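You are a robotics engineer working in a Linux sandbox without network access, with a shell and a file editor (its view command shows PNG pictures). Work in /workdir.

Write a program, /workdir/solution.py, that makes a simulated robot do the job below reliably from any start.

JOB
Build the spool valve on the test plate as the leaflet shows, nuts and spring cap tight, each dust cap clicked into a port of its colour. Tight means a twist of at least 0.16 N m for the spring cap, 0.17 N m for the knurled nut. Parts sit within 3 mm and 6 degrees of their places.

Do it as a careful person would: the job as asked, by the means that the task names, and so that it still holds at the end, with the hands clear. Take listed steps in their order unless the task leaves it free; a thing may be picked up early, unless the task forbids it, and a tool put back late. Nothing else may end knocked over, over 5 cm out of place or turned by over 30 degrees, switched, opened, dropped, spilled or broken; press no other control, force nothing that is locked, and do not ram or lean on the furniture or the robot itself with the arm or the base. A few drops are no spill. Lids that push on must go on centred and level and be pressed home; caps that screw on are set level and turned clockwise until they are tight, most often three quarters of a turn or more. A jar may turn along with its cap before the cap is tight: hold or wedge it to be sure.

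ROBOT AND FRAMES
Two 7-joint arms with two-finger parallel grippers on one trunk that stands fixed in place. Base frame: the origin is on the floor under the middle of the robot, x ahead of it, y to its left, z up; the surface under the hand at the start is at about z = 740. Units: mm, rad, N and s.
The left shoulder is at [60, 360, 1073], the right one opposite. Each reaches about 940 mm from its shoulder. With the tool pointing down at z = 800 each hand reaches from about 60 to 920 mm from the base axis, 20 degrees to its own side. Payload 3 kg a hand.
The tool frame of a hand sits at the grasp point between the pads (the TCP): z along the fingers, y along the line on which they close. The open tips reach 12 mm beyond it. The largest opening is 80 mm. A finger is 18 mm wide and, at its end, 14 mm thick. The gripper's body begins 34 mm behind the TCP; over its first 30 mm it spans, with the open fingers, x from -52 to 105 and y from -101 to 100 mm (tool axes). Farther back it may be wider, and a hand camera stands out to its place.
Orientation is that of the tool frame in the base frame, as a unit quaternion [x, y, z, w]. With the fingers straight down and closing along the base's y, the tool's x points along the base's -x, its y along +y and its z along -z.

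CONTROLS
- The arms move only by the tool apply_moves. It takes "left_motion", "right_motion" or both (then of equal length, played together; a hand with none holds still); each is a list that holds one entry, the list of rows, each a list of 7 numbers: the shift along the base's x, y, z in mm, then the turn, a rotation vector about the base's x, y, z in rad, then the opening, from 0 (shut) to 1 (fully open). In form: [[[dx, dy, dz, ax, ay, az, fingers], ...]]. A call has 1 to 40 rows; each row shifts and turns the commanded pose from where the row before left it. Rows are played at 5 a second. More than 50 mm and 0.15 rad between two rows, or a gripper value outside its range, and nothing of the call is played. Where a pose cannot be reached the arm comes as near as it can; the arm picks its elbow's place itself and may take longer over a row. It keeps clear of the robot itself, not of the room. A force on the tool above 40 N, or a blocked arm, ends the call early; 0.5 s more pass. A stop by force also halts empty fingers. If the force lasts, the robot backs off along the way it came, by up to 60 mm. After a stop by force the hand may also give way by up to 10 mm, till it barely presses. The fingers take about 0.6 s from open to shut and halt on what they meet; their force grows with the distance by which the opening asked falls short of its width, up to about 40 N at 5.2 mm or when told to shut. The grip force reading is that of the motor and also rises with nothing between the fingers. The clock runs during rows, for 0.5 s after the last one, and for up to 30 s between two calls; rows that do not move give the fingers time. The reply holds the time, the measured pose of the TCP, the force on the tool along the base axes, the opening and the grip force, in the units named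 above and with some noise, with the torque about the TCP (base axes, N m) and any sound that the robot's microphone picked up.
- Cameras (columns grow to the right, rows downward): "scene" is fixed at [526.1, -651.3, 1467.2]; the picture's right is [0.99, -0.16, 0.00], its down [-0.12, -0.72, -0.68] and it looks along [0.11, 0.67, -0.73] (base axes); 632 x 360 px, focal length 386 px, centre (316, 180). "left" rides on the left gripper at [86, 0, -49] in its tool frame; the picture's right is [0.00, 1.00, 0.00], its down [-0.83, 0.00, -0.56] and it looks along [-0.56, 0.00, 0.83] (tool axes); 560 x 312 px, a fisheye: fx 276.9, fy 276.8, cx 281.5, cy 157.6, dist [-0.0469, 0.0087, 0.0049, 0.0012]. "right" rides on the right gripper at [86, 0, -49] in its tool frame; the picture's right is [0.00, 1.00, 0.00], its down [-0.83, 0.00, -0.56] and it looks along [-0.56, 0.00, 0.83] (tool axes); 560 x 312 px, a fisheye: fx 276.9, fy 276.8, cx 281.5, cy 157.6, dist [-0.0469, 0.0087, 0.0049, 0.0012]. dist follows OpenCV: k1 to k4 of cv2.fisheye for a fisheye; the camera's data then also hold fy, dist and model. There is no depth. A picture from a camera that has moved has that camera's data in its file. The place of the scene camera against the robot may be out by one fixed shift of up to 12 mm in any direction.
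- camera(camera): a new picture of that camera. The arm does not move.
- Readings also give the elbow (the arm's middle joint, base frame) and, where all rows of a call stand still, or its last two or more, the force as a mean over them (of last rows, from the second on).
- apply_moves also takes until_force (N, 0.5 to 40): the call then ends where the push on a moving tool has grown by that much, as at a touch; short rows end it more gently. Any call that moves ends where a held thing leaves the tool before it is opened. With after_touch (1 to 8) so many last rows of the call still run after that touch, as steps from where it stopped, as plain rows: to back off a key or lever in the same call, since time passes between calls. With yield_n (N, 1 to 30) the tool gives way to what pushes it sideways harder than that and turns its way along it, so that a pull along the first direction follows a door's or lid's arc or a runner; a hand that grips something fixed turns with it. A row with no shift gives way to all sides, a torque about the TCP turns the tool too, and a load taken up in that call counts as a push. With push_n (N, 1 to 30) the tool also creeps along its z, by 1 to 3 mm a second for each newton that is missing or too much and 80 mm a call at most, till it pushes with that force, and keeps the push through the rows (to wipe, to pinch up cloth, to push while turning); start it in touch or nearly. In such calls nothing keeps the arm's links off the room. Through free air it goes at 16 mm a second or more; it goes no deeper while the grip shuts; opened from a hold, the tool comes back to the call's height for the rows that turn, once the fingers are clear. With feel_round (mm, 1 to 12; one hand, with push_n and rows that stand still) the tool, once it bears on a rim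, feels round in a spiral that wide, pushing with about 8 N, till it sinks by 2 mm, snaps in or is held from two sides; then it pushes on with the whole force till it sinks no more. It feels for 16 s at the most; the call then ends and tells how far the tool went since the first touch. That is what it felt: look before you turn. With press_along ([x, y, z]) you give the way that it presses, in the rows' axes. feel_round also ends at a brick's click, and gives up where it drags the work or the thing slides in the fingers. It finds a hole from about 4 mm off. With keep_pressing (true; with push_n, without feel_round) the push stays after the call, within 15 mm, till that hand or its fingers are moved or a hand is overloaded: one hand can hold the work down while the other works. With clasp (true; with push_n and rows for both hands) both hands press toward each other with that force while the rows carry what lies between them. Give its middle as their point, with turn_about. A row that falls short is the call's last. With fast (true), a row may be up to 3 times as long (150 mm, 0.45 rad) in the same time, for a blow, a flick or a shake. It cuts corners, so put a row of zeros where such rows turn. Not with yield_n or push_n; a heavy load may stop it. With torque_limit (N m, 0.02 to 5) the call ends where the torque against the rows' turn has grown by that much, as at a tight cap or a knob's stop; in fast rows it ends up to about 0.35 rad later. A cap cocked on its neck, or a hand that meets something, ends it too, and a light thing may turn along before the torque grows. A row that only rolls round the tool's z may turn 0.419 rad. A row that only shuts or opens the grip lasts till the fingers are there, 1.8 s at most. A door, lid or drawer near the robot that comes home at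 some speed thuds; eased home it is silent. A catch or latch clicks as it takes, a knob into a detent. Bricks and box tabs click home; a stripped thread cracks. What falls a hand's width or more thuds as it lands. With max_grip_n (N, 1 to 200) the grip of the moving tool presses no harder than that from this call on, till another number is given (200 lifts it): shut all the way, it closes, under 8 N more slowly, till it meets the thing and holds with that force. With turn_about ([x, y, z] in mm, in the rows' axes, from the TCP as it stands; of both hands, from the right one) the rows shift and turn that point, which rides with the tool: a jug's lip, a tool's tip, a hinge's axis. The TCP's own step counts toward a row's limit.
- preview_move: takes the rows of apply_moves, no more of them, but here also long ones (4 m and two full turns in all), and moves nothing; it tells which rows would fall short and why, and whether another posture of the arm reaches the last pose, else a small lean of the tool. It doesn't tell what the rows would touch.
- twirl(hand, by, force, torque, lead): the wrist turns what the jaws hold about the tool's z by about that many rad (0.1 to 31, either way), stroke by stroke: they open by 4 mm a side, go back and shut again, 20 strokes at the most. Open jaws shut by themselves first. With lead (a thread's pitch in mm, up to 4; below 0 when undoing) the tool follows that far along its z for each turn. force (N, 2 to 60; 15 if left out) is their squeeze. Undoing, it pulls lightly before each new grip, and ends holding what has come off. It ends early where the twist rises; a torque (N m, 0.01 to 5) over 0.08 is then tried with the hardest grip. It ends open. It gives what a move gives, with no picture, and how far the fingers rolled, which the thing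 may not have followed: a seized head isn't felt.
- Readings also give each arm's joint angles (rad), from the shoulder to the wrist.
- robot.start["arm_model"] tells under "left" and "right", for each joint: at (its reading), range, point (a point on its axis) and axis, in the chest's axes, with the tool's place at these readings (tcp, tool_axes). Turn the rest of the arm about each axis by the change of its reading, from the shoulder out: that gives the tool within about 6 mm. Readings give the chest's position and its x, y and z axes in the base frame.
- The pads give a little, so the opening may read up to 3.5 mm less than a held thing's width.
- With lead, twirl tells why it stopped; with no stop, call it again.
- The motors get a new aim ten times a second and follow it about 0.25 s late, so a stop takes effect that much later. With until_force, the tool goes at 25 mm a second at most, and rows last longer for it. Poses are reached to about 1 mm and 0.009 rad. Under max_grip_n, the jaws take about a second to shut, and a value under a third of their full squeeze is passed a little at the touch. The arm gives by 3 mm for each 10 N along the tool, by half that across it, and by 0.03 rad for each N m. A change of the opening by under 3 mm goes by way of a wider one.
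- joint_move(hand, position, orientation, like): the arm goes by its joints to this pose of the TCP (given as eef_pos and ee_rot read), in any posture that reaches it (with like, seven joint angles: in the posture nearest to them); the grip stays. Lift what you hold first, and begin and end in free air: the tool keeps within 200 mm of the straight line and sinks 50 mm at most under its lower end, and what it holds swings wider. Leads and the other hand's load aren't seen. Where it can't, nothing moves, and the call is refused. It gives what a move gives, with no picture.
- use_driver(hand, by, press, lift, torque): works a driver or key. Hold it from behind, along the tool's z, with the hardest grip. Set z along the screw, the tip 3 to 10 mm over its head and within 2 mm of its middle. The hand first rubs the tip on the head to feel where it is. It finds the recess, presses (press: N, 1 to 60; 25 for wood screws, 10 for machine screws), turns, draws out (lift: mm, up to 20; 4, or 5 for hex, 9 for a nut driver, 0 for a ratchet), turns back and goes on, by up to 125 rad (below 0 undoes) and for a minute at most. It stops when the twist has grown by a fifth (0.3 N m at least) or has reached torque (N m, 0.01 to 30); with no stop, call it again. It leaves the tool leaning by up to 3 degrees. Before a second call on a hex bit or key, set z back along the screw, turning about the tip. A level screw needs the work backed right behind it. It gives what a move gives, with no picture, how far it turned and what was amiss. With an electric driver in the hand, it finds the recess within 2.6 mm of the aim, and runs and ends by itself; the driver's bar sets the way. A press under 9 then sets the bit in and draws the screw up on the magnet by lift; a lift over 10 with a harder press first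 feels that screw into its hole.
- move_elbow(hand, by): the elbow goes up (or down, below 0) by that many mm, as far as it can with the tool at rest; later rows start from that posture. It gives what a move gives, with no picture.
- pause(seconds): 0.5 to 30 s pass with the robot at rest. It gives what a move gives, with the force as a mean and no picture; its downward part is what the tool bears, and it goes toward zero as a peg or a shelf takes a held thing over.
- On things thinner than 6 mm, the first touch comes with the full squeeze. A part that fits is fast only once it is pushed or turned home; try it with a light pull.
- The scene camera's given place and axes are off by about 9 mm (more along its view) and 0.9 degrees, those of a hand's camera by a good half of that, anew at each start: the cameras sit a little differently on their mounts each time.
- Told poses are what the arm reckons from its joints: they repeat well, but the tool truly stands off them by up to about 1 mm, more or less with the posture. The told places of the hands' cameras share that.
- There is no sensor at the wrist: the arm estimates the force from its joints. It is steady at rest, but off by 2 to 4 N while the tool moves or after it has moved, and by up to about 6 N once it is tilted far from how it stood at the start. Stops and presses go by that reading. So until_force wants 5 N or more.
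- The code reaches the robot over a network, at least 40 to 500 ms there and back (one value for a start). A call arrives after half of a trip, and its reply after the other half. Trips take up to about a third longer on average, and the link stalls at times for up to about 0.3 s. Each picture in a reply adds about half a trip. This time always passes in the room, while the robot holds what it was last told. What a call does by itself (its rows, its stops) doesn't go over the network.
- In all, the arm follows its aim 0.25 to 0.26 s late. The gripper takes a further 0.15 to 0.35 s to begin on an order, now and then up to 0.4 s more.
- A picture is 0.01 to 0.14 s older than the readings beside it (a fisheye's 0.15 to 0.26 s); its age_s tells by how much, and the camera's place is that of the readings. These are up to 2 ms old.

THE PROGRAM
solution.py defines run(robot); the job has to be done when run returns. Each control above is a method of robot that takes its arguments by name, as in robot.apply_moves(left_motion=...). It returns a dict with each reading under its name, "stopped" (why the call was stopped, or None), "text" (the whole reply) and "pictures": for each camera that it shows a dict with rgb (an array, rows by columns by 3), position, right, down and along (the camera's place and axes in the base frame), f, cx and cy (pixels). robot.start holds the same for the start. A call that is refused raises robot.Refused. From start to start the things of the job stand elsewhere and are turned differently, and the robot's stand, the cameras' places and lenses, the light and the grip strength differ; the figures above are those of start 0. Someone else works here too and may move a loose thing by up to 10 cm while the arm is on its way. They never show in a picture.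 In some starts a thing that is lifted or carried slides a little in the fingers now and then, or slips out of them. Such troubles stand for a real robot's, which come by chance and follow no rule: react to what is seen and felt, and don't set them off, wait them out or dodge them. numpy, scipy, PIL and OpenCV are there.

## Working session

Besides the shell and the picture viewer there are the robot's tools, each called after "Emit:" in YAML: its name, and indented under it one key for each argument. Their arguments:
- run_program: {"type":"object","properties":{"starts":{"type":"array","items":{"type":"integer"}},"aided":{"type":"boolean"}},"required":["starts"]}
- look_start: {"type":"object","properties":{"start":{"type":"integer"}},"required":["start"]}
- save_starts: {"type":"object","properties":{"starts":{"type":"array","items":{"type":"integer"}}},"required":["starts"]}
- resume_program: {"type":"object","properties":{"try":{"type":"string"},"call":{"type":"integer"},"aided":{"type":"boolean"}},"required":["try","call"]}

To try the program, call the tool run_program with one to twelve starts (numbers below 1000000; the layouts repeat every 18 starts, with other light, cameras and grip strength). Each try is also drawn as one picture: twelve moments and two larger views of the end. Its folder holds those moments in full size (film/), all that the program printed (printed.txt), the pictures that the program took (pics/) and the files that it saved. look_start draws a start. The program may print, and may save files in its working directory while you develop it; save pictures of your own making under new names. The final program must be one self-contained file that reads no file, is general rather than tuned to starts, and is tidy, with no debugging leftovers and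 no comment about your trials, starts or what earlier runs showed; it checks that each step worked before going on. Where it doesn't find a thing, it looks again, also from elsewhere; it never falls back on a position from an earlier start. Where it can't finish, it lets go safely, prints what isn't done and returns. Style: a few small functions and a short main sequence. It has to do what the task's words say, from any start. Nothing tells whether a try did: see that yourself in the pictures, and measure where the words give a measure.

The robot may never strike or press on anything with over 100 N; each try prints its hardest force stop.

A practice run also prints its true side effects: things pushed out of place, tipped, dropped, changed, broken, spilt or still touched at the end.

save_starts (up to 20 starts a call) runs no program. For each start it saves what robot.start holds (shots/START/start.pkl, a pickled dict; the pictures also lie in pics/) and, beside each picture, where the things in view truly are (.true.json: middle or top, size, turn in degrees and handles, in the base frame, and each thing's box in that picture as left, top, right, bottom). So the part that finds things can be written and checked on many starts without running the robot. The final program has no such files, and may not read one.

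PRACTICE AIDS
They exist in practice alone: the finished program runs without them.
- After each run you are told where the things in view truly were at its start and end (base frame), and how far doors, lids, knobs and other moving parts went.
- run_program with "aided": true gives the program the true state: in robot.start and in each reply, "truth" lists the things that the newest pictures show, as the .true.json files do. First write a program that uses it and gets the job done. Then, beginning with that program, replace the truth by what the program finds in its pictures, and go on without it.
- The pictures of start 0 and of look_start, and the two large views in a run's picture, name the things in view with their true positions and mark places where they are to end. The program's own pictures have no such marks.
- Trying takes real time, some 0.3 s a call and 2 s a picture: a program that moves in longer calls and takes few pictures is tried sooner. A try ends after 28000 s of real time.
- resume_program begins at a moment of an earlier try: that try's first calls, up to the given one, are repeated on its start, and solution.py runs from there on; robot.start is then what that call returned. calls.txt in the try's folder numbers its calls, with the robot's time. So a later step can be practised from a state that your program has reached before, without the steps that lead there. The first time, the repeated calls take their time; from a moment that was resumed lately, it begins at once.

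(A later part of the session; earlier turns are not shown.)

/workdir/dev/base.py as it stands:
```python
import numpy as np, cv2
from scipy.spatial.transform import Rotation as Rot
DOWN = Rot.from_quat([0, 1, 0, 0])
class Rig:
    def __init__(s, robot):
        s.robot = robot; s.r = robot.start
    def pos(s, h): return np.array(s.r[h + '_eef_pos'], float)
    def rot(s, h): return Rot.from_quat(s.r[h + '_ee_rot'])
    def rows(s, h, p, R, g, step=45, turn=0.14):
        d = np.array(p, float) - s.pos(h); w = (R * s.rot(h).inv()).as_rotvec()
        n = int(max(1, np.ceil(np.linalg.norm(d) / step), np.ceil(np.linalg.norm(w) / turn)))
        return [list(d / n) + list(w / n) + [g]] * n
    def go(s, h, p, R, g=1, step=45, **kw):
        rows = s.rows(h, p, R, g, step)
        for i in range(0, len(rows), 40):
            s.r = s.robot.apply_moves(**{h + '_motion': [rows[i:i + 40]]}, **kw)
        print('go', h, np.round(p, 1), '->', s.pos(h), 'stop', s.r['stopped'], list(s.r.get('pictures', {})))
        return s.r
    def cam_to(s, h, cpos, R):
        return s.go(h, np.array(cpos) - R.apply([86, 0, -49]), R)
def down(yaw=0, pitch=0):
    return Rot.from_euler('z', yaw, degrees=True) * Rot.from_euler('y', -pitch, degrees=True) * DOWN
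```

Emit:
run_program:
  starts: [0]
  aided: true

```text
start 0: the program ran to its end; ended at 19 s after 27 calls; force stops 0; side effects: none; picture: runs/003_start0/film.png
truly, at the start (base frame, mm): valve body middle [733.0, 188.0, 779.0], turned 119.0 degrees; bronze sleeve middle [547.0, 187.0, 784.0], turned 90.0 degrees; passed spool middle [635.0, 191.0, 790.0], turned -74.0 degrees; spring seat middle [765.0, 2.0, 750.0], turned 171.0 degrees; coil spring middle [463.0, -40.0, 753.0], turned -114.0 degrees; spring cap middle [717.0, -289.0, 775.0], turned -52.0 degrees; knurled nut middle [647.0, -223.0, 748.0], turned 160.0 degrees; knurled nut middle [461.0, -223.0, 748.0], turned 9.0 degrees; red dust cap middle [686.0, -380.0, 751.0], turned -99.0 degrees; yellow dust cap middle [724.0, -87.0, 751.0], turned -162.0 degrees; yellow dust cap middle [728.0, -226.0, 751.0], turned 34.0 degrees; green dust cap middle [649.0, -286.0, 751.0], turned -171.0 degrees; plug holder middle [561.0, -305.0, 750.0], turned -90.0 degrees; leaflet middle [934.0, 65.0, 873.0], turned -80.0 degrees
truly, at the end (base frame, mm): valve body middle [733.0, 188.0, 779.0], turned 119.0 degrees; bronze sleeve middle [547.0, 187.0, 784.0], turned 90.0 degrees; passed spool middle [635.0, 191.0, 790.0], turned -74.0 degrees; spring seat middle [765.0, 2.0, 750.0], turned 171.0 degrees; coil spring middle [463.0, -40.0, 753.0], turned -114.0 degrees; spring cap middle [717.0, -289.0, 775.0], turned -52.0 degrees; knurled nut middle [647.0, -223.0, 748.0], turned 160.0 degrees; knurled nut middle [461.0, -223.0, 748.0], turned 9.0 degrees; red dust cap middle [686.0, -380.0, 751.0], turned -99.0 degrees; yellow dust cap middle [724.0, -87.0, 751.0],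 turned -162.0 degrees; yellow dust cap middle [728.0, -226.0, 751.0], turned 34.0 degrees; green dust cap middle [649.0, -286.0, 751.0], turned -171.0 degrees; leaflet middle [934.0, 65.0, 873.0], turned -80.0 degrees; plug holder middle [561.0, -305.0, 750.0], turned -90.0 degrees
centre': [724.0, -87.0, 751.0], 'size': [20.0, 20.0, 22.0], 'yaw': -162.0, 'tilt': 0, 'foot_top_z': [740.0, 762.0]}, {'name': 'yellow dust cap', 'centre': [728.0, -226.0, 751.0], 'size': [20.0, 20.0, 22.0], 'yaw': 34.0, 'tilt': 0, 'foot_top_z': [740.0, 762.0]}, {'name': 'green dust cap', 'centre': [649.0, -286.0, 751.0], 'size': [20.0, 20.0, 22.0], 'yaw': -171.0, 'tilt': 0, 'foot_top_z': [740.0, 762.0]}, {'name': 'plug holder', 'centre': [561.0, -305.0, 750.0], 'size': [200.0, 50.0, 20.0], 'yaw': -90.0, 'tilt': 0, 'foot_top_z': [740.0, 760.0]}, {'name': 'leaflet', 'centre': [934.0, 65.0, 873.0], 'size': [420.0, 193.0, 265.0], 'yaw': -80.0, 'tilt': 0, 'foot_top_z': [740.0, 1005.0]}]
go right [ 450 -350 1080] -> [ 449.3 -350.4 1080.3] stop None []
go left [ 790.8   39.7 1033.4] -> [ 791.6   40.  1034.3] stop None []
taken
go left [939.9 218.4 996.8] -> [ 900.2  173.1 1005.8] stop None []
go left [957.3 119.9 996.8] -> [ 899.2  170.5 1004.7] stop None []
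go left [974.7  21.4 996.8] -> [ 899.2  169.5 1004.8] stop None []
go left [992.  -77.1 996.8] -> [ 898.7  168.5 1005. ] stop None []
go left [893.4 210.2 932. ] -> [893.8 210.4 931.1] stop None []
go left [910.8 111.7 932. ] -> [902.7 155.  932.8] stop None []
go left [928.2  13.2 932. ] -> [902.1 152.8 932.1] stop None []
go left [945.5 -85.3 932. ] -> [901.5 149.9 931.8] stop None []
go left [847.  202.  867.2] -> [846.8 202.1 868.1] stop None []
go left [864.3 103.5 867.2] -> [864.  103.2 866.5] stop None []
go left [881.7   5.  867.2] -> [870.2  63.7 866.9] stop None []
go left [899.1 -93.5 867.2] -> [870.1  62.8 867.2] stop None []
t: 18.7
left_eef_pos: [870.1, 62.8, 867.2]
left_ee_rot: [-0.086, 0.981, 0.015, 0.172]
left_ft_force: [0.1, 1.2, -2.1]
left_torque: [-0.05, 0.13, 0.1]
left_grip_width: 80.0
left_finger_force: 0.2
left_joint angles: [0.372, 1.37, 0.044, 0.456, -0.258, 1.03, 0.651]
left_elbow: [362.0, 238.0, 1055.0]
left hand out of reach, approached as far as the arm can: row 1 (row 1: the arm is stretched; short by 39.0 mm and 0.0 rad)
right_eef_pos: [449.4, -350.2, 1080.5]
right_ee_rot: [-0.001, 1.0, 0.0, 0.0]
right_ft_force: [2.6, -0.9, -2.6]
right_torque: [-0.08, 0.39, 0.08]
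right_grip_width: 80.0
right_finger_force: 0.1
right_joint angles: [0.089, -0.496, -0.059, 2.541, -0.031, 1.094, 0.051]
right_elbow: [-16.8, -371.9, 1390.0]
left joints allow a turn about the tool's z of: [4.363, -1.396]
chest position: [-0.1, 0.1, 1073.1]
chest axes: [[1.0, 0.0, 0.0], [0.0, 1.0, 0.0], [0.0, 0.0, 1.0]]
```

```bash
cd /workdir; ls runs/003_start0 runs/003_start0/pics; cat runs/003_start0/calls.txt | head -20; head -c 1500 runs/003_start0/printed.txt; python3 -c "
from PIL import Image
import glob
fs=sorted(glob.glob('runs/003_start0/pics/*left.png'))
print(fs)
fs=fs[-13:]
W=Image.new('RGB',(560*3,312*4))
for i,f in enumerate(fs[:3]+fs[5:8]+fs[9:12]):
    W.paste(Image.open(f).rotate(180),(560*(i%3),312*(i//3)))
W.save('pics/leaf.png')
Image.open(fs[0]).rotate(180).resize((1680,936),Image.LANCZOS).save('pics/leaf0.png')
"
```

```text
runs/003_start0:
calls.txt
film
film.png
pics
printed.txt
solution.py

runs/003_start0/pics:
000_left.json
000_left.png
000_right.json
000_right.png
000_scene.json
000_scene.png
003_left.json
003_left.png
006_left.json
006_left.png
008_left.json
008_left.png
010_left.json
010_left.png
012_left.json
012_left.png
014_left.json
014_left.png
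017_left.json
017_left.png
019_left.json
019_left.png
021_left.json
021_left.png
023_left.json
023_left.png
025_left.json
025_left.png
028_left.json
028_left.png
030_left.json
030_left.png
1 1.4 s apply_moves
2 4.1 s apply_moves
3 4.1 s camera
4 5.8 s apply_moves
5 5.9 s camera
6 7.4 s apply_moves
7 7.5 s camera
8 8.3 s apply_moves
9 8.3 s camera
10 9.1 s apply_moves
11 9.2 s camera
12 10.6 s apply_moves
13 10.7 s camera
14 11.7 s apply_moves
15 11.8 s camera
16 12.5 s apply_moves
17 12.6 s camera
18 13.4 s apply_moves
19 13.4 s camera
20 15.1 s apply_moves
dict_keys(['stopped', 'text', 't', 'left_eef_pos', 'left_ee_rot', 'left_ft_force', 'left_torque', 'left_grip_width', 'left_finger_force', 'left_joint angles', 'left_elbow', 'right_eef_pos', 'right_ee_rot', 'right_ft_force', 'right_torque', 'right_grip_width', 'right_finger_force', 'right_joint angles', 'right_elbow', 'chest position', 'chest axes', 'truth', 'pictures', 'arm_model'])
[{'name': 'valve body', 'centre': [733.0, 188.0, 779.0], 'size': [144.0, 44.0, 78.0], 'yaw': 119.0, 'tilt': 0, 'foot_top_z': [740.0, 818.0]}, {'name': 'bronze sleeve', 'centre': [547.0, 187.0, 784.0], 'size': [28.0, 28.0, 88.0], 'yaw': 90.0, 'tilt': 0, 'foot_top_z': [740.0, 828.0]}, {'name': 'passed spool', 'centre': [635.0, 191.0, 790.0], 'size': [22.0, 22.0, 100.0], 'yaw': -74.0, 'tilt': 0, 'foot_top_z': [740.0, 840.0]}, {'name': 'spring seat', 'centre': [765.0, 2.0, 750.0], 'size': [29.0, 29.0, 19.0], 'yaw': 171.0, 'tilt': 0, 'foot_top_z': [740.0, 759.0]}, {'name': 'coil spring', 'centre': [463.0, -40.0, 753.0], 'size': [20.0, 20.0, 26.0], 'yaw': -114.0, 'tilt': 0, 'foot_top_z': [740.0, 766.0]}, {'name': 'spring cap', 'centre': [717.0, -289.0, 775.0], 'size': [44.0, 44.0, 69.0], 'yaw': -52.0, 'tilt': 0, 'foot_top_z': [740.0, 809.0]}, {'name':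 'knurled nut', 'centre': [647.0, -223.0, 748.0], 'size': [25.0, 25.0, 16.0], 'yaw': 160.0, 'tilt': 0, 'foot_top_z': [740.0, 756.0]}, {'name': 'knurled nut', 'centre': [461.0, -223.0, 748.0], 'size': [25.0, 25.0, 16.0], 'yaw': 9.0, 'tilt': 0, 'foot_top_z': ['runs/003_start0/pics/000_left.png', 'runs/003_start0/pics/003_left.png', 'runs/003_start0/pics/006_left.png', 'runs/003_start0/pics/008_left.png', 'runs/003_start0/pics/010_left.png', 'runs/003_start0/pics/012_left.png', 'runs/003_start0/pics/014_left.png', 'runs/003_start0/pics/017_left.png', 'runs/003_start0/pics/019_left.png', 'runs/003_start0/pics/021_left.png', 'runs/003_start0/pics/023_left.png', 'runs/003_start0/pics/025_left.png', 'runs/003_start0/pics/028_left.png', 'runs/003_start0/pics/030_left.png']
```

View /workdir/pics/leaf.png

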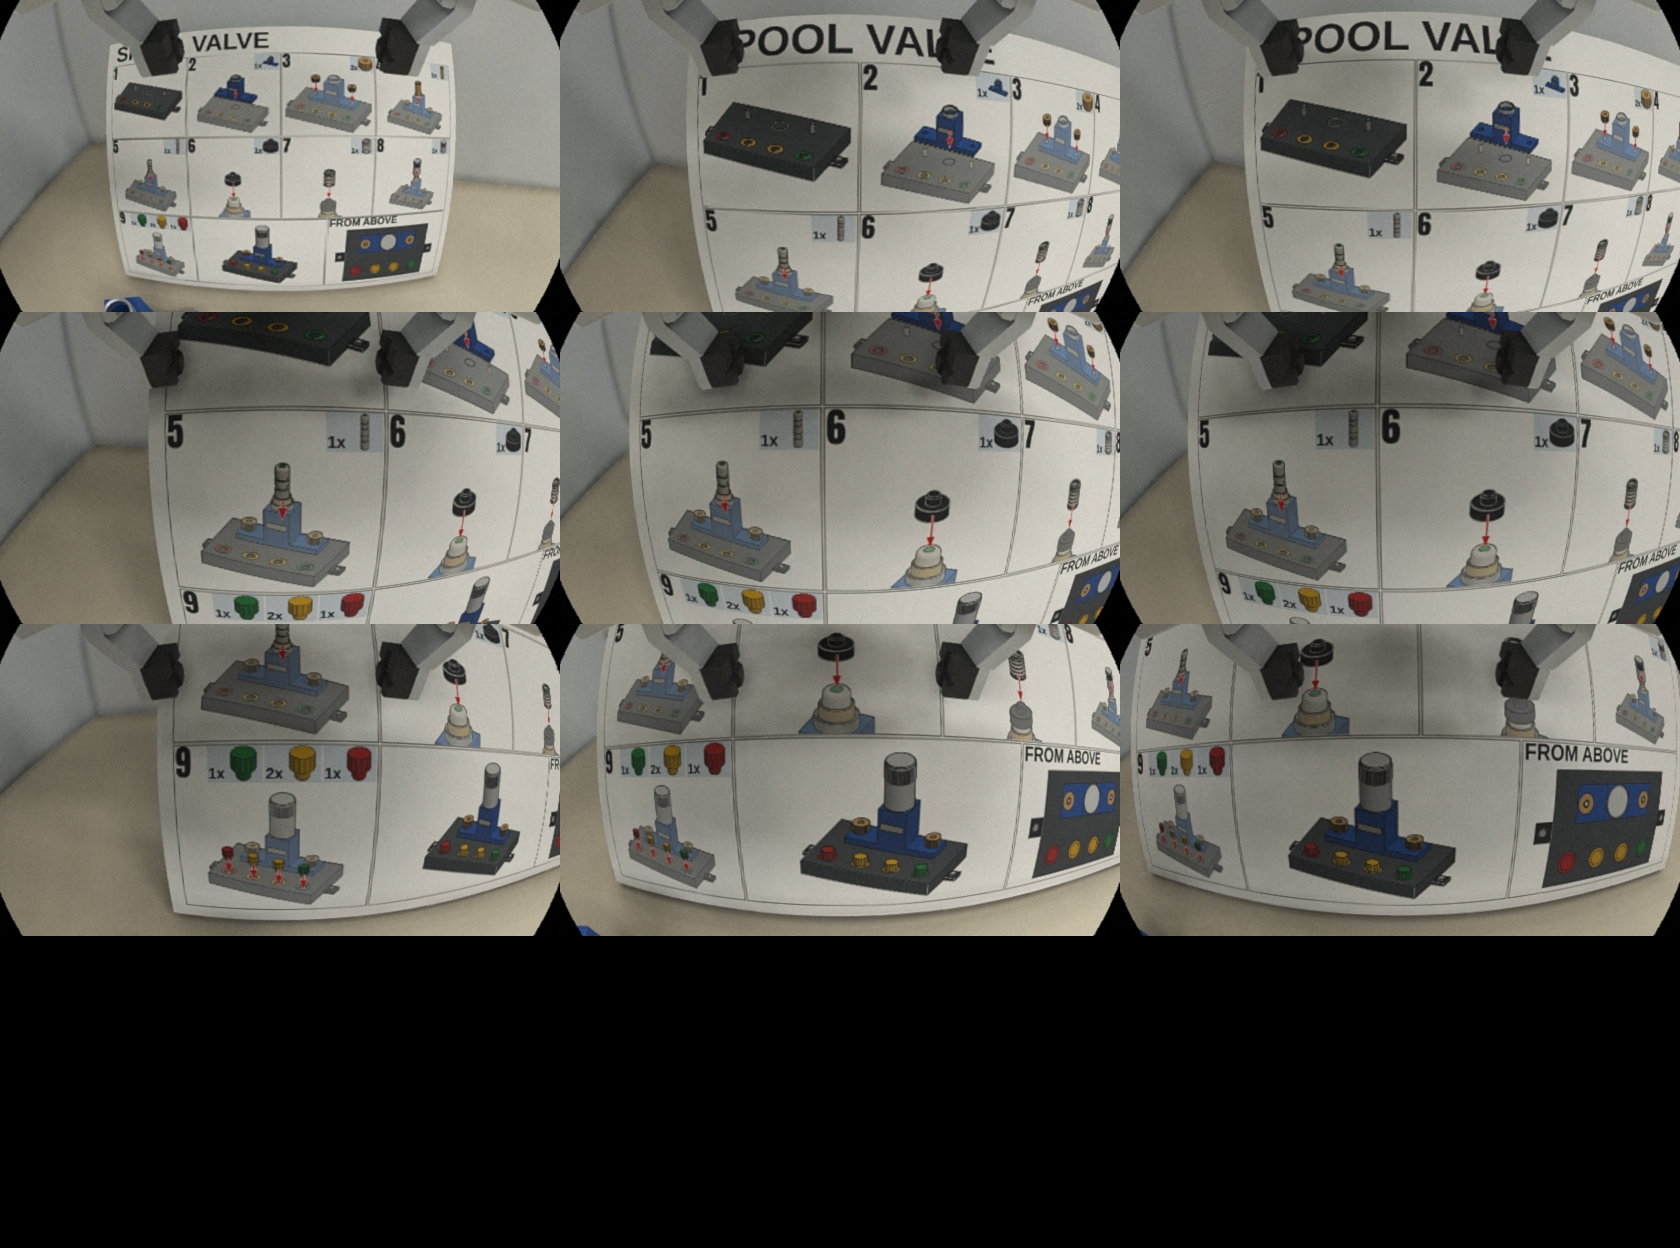

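View /workdir/runs/003_start0/film.png

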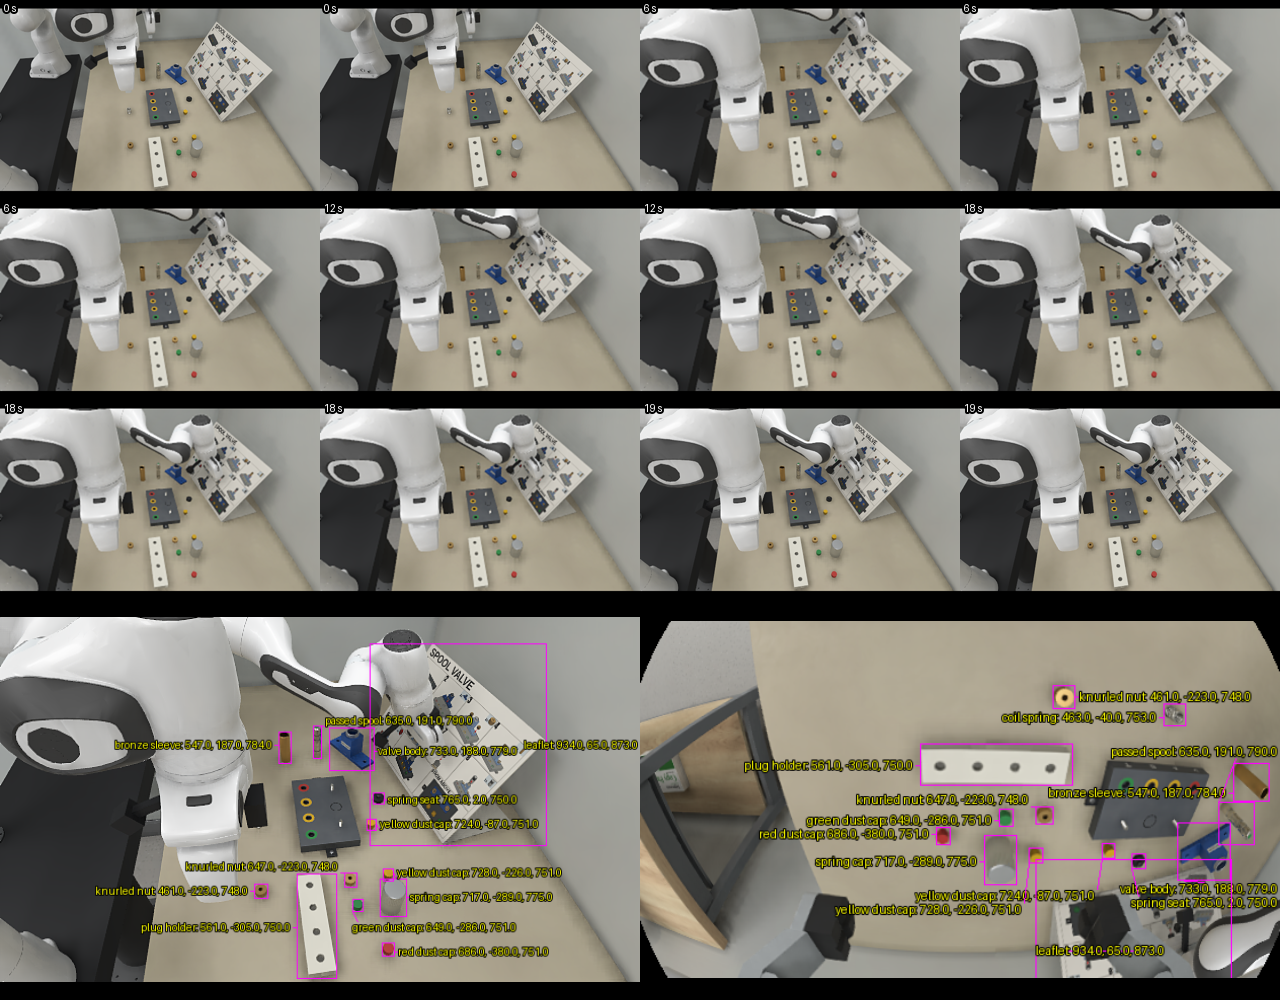

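```bash
cd /workdir; cat > dev/e2.py <<'EOF'
import pickle
def run(robot):
    g = Rig(robot)
    shots = []
    def snap(h, tag):
        robot.pause(seconds=0.5)
        r = robot.camera(camera=h)
        p = dict(r['pictures'][h]); p['tag'] = tag; p['tcp'] = g.pos(h); p['quat'] = g.rot(h).as_quat(); p['hand'] = h
        shots.append(p)
    def view(h, tgt, yaw, pitch, dist, tag):
        R = down(yaw, pitch)
        along = R.apply([-0.5627, 0, 0.8266])
        cpos = np.array(tgt) - along * dist
        tcp = cpos - R.apply([86, 0, -49])
        hi = 930
        if np.linalg.norm(tcp[:2] - g.pos(h)[:2]) > 30:
            g.go(h, [*g.pos(h)[:2], max(hi, g.pos(h)[2])], g.rot(h))
            g.go(h, [*tcp[:2], max(hi, tcp[2])], R)
        g.go(h, tcp, R)
        snap(h, tag)
    g.go('left', [450, 400, 1080], down())
    yaw = 10
    Rz = Rot.from_euler('z', yaw, degrees=True)
    c = np.array([934, 65, 873.])
    n = Rz.apply([-0.81, 0, 0.59]); u = Rz.apply([0.59, 0, 0.81]); l = Rz.apply([0, 1, 0])
    R = down(yaw + 10, 40)
    for b, a in ((60, -160), (60, -80), (-10, -160), (-10, -80)):
        g.cam_to('right', c + n * 150 + u * b + l * a, R)
        snap('right', 'leaflet')
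    g.go('right', [600, -200, 1000], down())
    view('right', [461, -223, 748], 0, 0, 110, 'nut')
    view('right', [461, -223, 748], 0, -30, 130, 'nut')
    view('right', [461, -223, 748], 30, 25, 130, 'nut')
    view('right', [463, -40, 753], 30, 25, 120, 'spring')
    view('right', [463, -40, 753], 0, 0, 110, 'spring')
    view('right', [463, -40, 753], 0, -30, 130, 'spring')
    view('right', [686, -380, 751], 0, 25, 130, 'red')
    view('right', [686, -380, 751], 0, 0, 115, 'red')
    view('right', [717, -289, 780], 0, 0, 150, 'cap')
    view('right', [717, -289, 780], 60, 20, 180, 'cap')
    view('right', [765, 2, 750], 45, 0, 130, 'seat')
    view('right', [765, 2, 750], 45, -30, 130, 'seat')
    for y in (-40, 0, 40, 80):
        view('right', [610, -30, 765], y, 0, 190, 'plate')
    view('right', [610, -30, 765], 0, -30, 170, 'plate')
    view('right', [570, -30, 765], 0, 20, 150, 'plate')
    view('right', [640, -30, 765], 0, 20, 150, 'plate')
    view('right', [640, -80, 765], 80, 20, 150, 'plate')
    g.go('right', [450, -350, 1080], down())
    view('left', [547, 187, 800], 0, 0, 150, 'sleeve')
    view('left', [547, 187, 800], -40, 25, 150, 'sleeve')
    view('left', [635, 191, 800], -70, 25, 150, 'spool')
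    view('left', [635, 191, 810], -70, 0, 140, 'spool')
    view('left', [733, 188, 790], -60, 0, 160, 'body')
    view('left', [733, 188, 790], -60, 20, 160, 'body')
    view('left', [733, 188, 790], 29, 0, 170, 'body')
    view('left', [733, 188, 810], 0, -30, 130, 'body')
    view('left', [733, 188, 790], -150, -5, 170, 'body')
    pickle.dump(shots, open('shots.pkl', 'wb'))
EOF
cat dev/base.py dev/e2.py > solution.py
```

```text
(no output)
```

Emit:
run_program:
  starts: [0]

```text
start 0: the program ran to its end; ended at 153 s after 142 calls; force stops 0; side effects: none; picture: runs/004_start0/film.png
truly, at the start (base frame, mm): valve body middle [733.0, 188.0, 779.0], turned 119.0 degrees; bronze sleeve middle [547.0, 187.0, 784.0], turned 90.0 degrees; passed spool middle [635.0, 191.0, 790.0], turned -74.0 degrees; spring seat middle [765.0, 2.0, 750.0], turned 171.0 degrees; coil spring middle [463.0, -40.0, 753.0], turned -114.0 degrees; spring cap middle [717.0, -289.0, 775.0], turned -52.0 degrees; knurled nut middle [647.0, -223.0, 748.0], turned 160.0 degrees; knurled nut middle [461.0, -223.0, 748.0], turned 9.0 degrees; red dust cap middle [686.0, -380.0, 751.0], turned -99.0 degrees; yellow dust cap middle [724.0, -87.0, 751.0], turned -162.0 degrees; yellow dust cap middle [728.0, -226.0, 751.0], turned 34.0 degrees; green dust cap middle [649.0, -286.0, 751.0], turned -171.0 degrees; plug holder middle [561.0, -305.0, 750.0], turned -90.0 degrees; leaflet middle [934.0, 65.0, 873.0], turned -80.0 degrees
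truly, at the end (base frame, mm): valve body middle [733.0, 188.0, 779.0], turned 119.0 degrees; bronze sleeve middle [547.0, 187.0, 784.0], turned 90.0 degrees; passed spool middle [635.0, 191.0, 790.0], turned -74.0 degrees; spring seat middle [765.0, 2.0, 750.0], turned 171.0 degrees; coil spring middle [463.0, -40.0, 753.0], turned -114.0 degrees; spring cap middle [717.0, -289.0, 775.0], turned -52.0 degrees; knurled nut middle [647.0, -223.0, 748.0], turned 160.0 degrees; knurled nut middle [461.0, -223.0, 748.0], turned 9.0 degrees; red dust cap middle [686.0, -380.0, 751.0], turned -99.0 degrees; yellow dust cap middle [724.0, -87.0, 751.0], turned -162.0 degrees; yellow dust cap middle [728.0, -226.0, 751.0], turned 34.0 degrees; green dust cap middle [649.0, -286.0, 751.0], turned -171.0 degrees; leaflet middle [934.0, 65.0, 873.0], turned -80.0 degrees; plug holder middle [561.0, -305.0, 750.0], turned -90.0 degrees
> [590.4 -29.4 874. ] stop None []
go right [594.  -43.4 873.1] -> [593.5 -44.2 872. ] stop None []
go right [606.4 -50.6 873.1] -> [606.8 -50.  873.1] stop None []
go right [606.8 -50.  930. ] -> [606.3 -49.9 930.1] stop None []
go right [647.4 -30.  930. ] -> [647.1 -30.2 930.1] stop None []
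go right [647.4 -30.  849.1] -> [646.8 -29.7 849.4] stop None []
go right [646.8 -29.7 930. ] -> [647.9 -29.8 929.5] stop None []
go right [545.9 -30.  930. ] -> [545.2 -30.4 930.1] stop None []
go right [545.9 -30.  836. ] -> [546.1 -29.6 836.6] stop None []
go right [546.1 -29.6 930. ] -> [545.5 -30.5 928.8] stop None []
go right [615.9 -30.  930. ] -> [616.2 -29.5 931.2] stop None []
go right [615.9 -30.  836. ] -> [615.5 -30.5 835.4] stop None []
go right [615.5 -30.5 930. ] -> [616.  -30.2 930. ] stop None []
go right [ 635.8 -103.8  930. ] -> [ 635.3 -104.   930.6] stop None []
go right [ 635.8 -103.8  836. ] -> [ 636.6 -104.3  835.6] stop None []
go right [ 450 -350 1080] -> [ 448.9 -348.9 1079.4] stop None []
go left [ 449.9  399.5 1079.7] -> [ 449.8  399.5 1079.8] stop None []
go left [548.6 187.  930. ] -> [548.4 187.1 929.3] stop None []
go left [548.6 187.  875. ] -> [549.1 186.9 875.8] stop None []
go left [549.1 186.9 930. ] -> [548.6 187.4 930.3] stop None []
go left [523.8 206.4 930. ] -> [524.6 206.3 929.9] stop None []
go left [523.8 206.4 868.6] -> [522.8 206.5 868.6] stop None []
go left [522.8 206.5 930. ] -> [523.5 207.2 929.4] stop None []
go left [624.7 219.4 930. ] -> [624.2 219.4 931.3] stop None []
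go left [624.7 219.4 868.6] -> [625.3 218.6 868.4] stop None []
go left [625.3 218.6 930. ] -> [625.  218.6 929.4] stop None []
go left [637.5 184.2 930. ] -> [637.7 184.9 930.7] stop None []
go left [637.5 184.2 876.7] -> [637.2 183.9 876.8] stop None []
go left [637.2 183.9 930. ] -> [636.9 184.  929.8] stop None []
go left [731.  191.5 930. ] -> [731.5 191.6 930.5] stop None []
go left [731.  191.5 873.3] -> [730.8 191.  873.3] stop None []
go left [716.9 215.9 866.9] -> [716.6 215.7 866.9] stop None []
go left [716.6 215.7 930. ] -> [717.2 216.1 929.9] stop None []
go left [724.6 183.3 930. ] -> [724.4 183.3 929.7] stop None []
go left [724.6 183.3 881.5] -> [724.3 183.8 881.5] stop None []
go left [724.3 183.8 930. ] -> [724.4 184.  930. ] stop None []
go left [773.4 188.  930. ] -> [758.9 187.5 929.4] stop None []
go left [773.4 188.  854.2] -> [758.7 187.7 927.6] stop None []
go left [734.4 188.8 882. ] -> [734.8 189.6 881.5] stop None []
```

```bash
cd /workdir; ls runs/004_start0; cat > dev/mont.py <<'EOF'
import pickle,sys,numpy as np,cv2
def mont(ims,path,cols=3,labels=None):
    h=max(i.shape[0] for i in ims); w=max(i.shape[1] for i in ims)
    rows=(len(ims)+cols-1)//cols
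    W=np.zeros((rows*h,cols*w,3),np.uint8)
    for k,i in enumerate(ims):
        i=np.ascontiguousarray(i).copy()
        if labels: cv2.putText(i,str(labels[k]),(3,14),0,0.5,(255,0,255),1)
        W[k//cols*h:k//cols*h+i.shape[0],k%cols*w:k%cols*w+i.shape[1]]=i
    cv2.imwrite(path,W[...,::-1])
EOF
python3 -c "
import sys; sys.path.insert(0,'dev')
from mont import *
S=pickle.load(open('runs/004_start0/shots.pkl','rb'))
print([(i,s['tag']) for i,s in enumerate(S)])
mont([s['rgb'][::-1,::-1] for s in S[:4]],'pics/m0.png',2)
mont([cv2.resize(s['rgb'][::-1,::-1][84:224,208:348],None,fx=3,fy=3,interpolation=cv2.INTER_CUBIC) for s in S[4:16]],'pics/m1.png',4,range(4,16))
mont([s['rgb'][::-1,::-1] for s in S[16:24]],'pics/m2.png',3,range(16,24))
mont([s['rgb'][::-1,::-1] for s in S[24:]],'pics/m3.png',3,range(24,40))
"
```

```text
calls.txt
film
film.png
pics
printed.txt
shots.pkl
solution.py
[(0, 'leaflet'), (1, 'leaflet'), (2, 'leaflet'), (3, 'leaflet'), (4, 'nut'), (5, 'nut'), (6, 'nut'), (7, 'spring'), (8, 'spring'), (9, 'spring'), (10, 'red'), (11, 'red'), (12, 'cap'), (13, 'cap'), (14, 'seat'), (15, 'seat'), (16, 'plate'), (17, 'plate'), (18, 'plate'), (19, 'plate'), (20, 'plate'), (21, 'plate'), (22, 'plate'), (23, 'plate'), (24, 'sleeve'), (25, 'sleeve'), (26, 'spool'), (27, 'spool'), (28, 'body'), (29, 'body'), (30, 'body'), (31, 'body'), (32, 'body')]
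```

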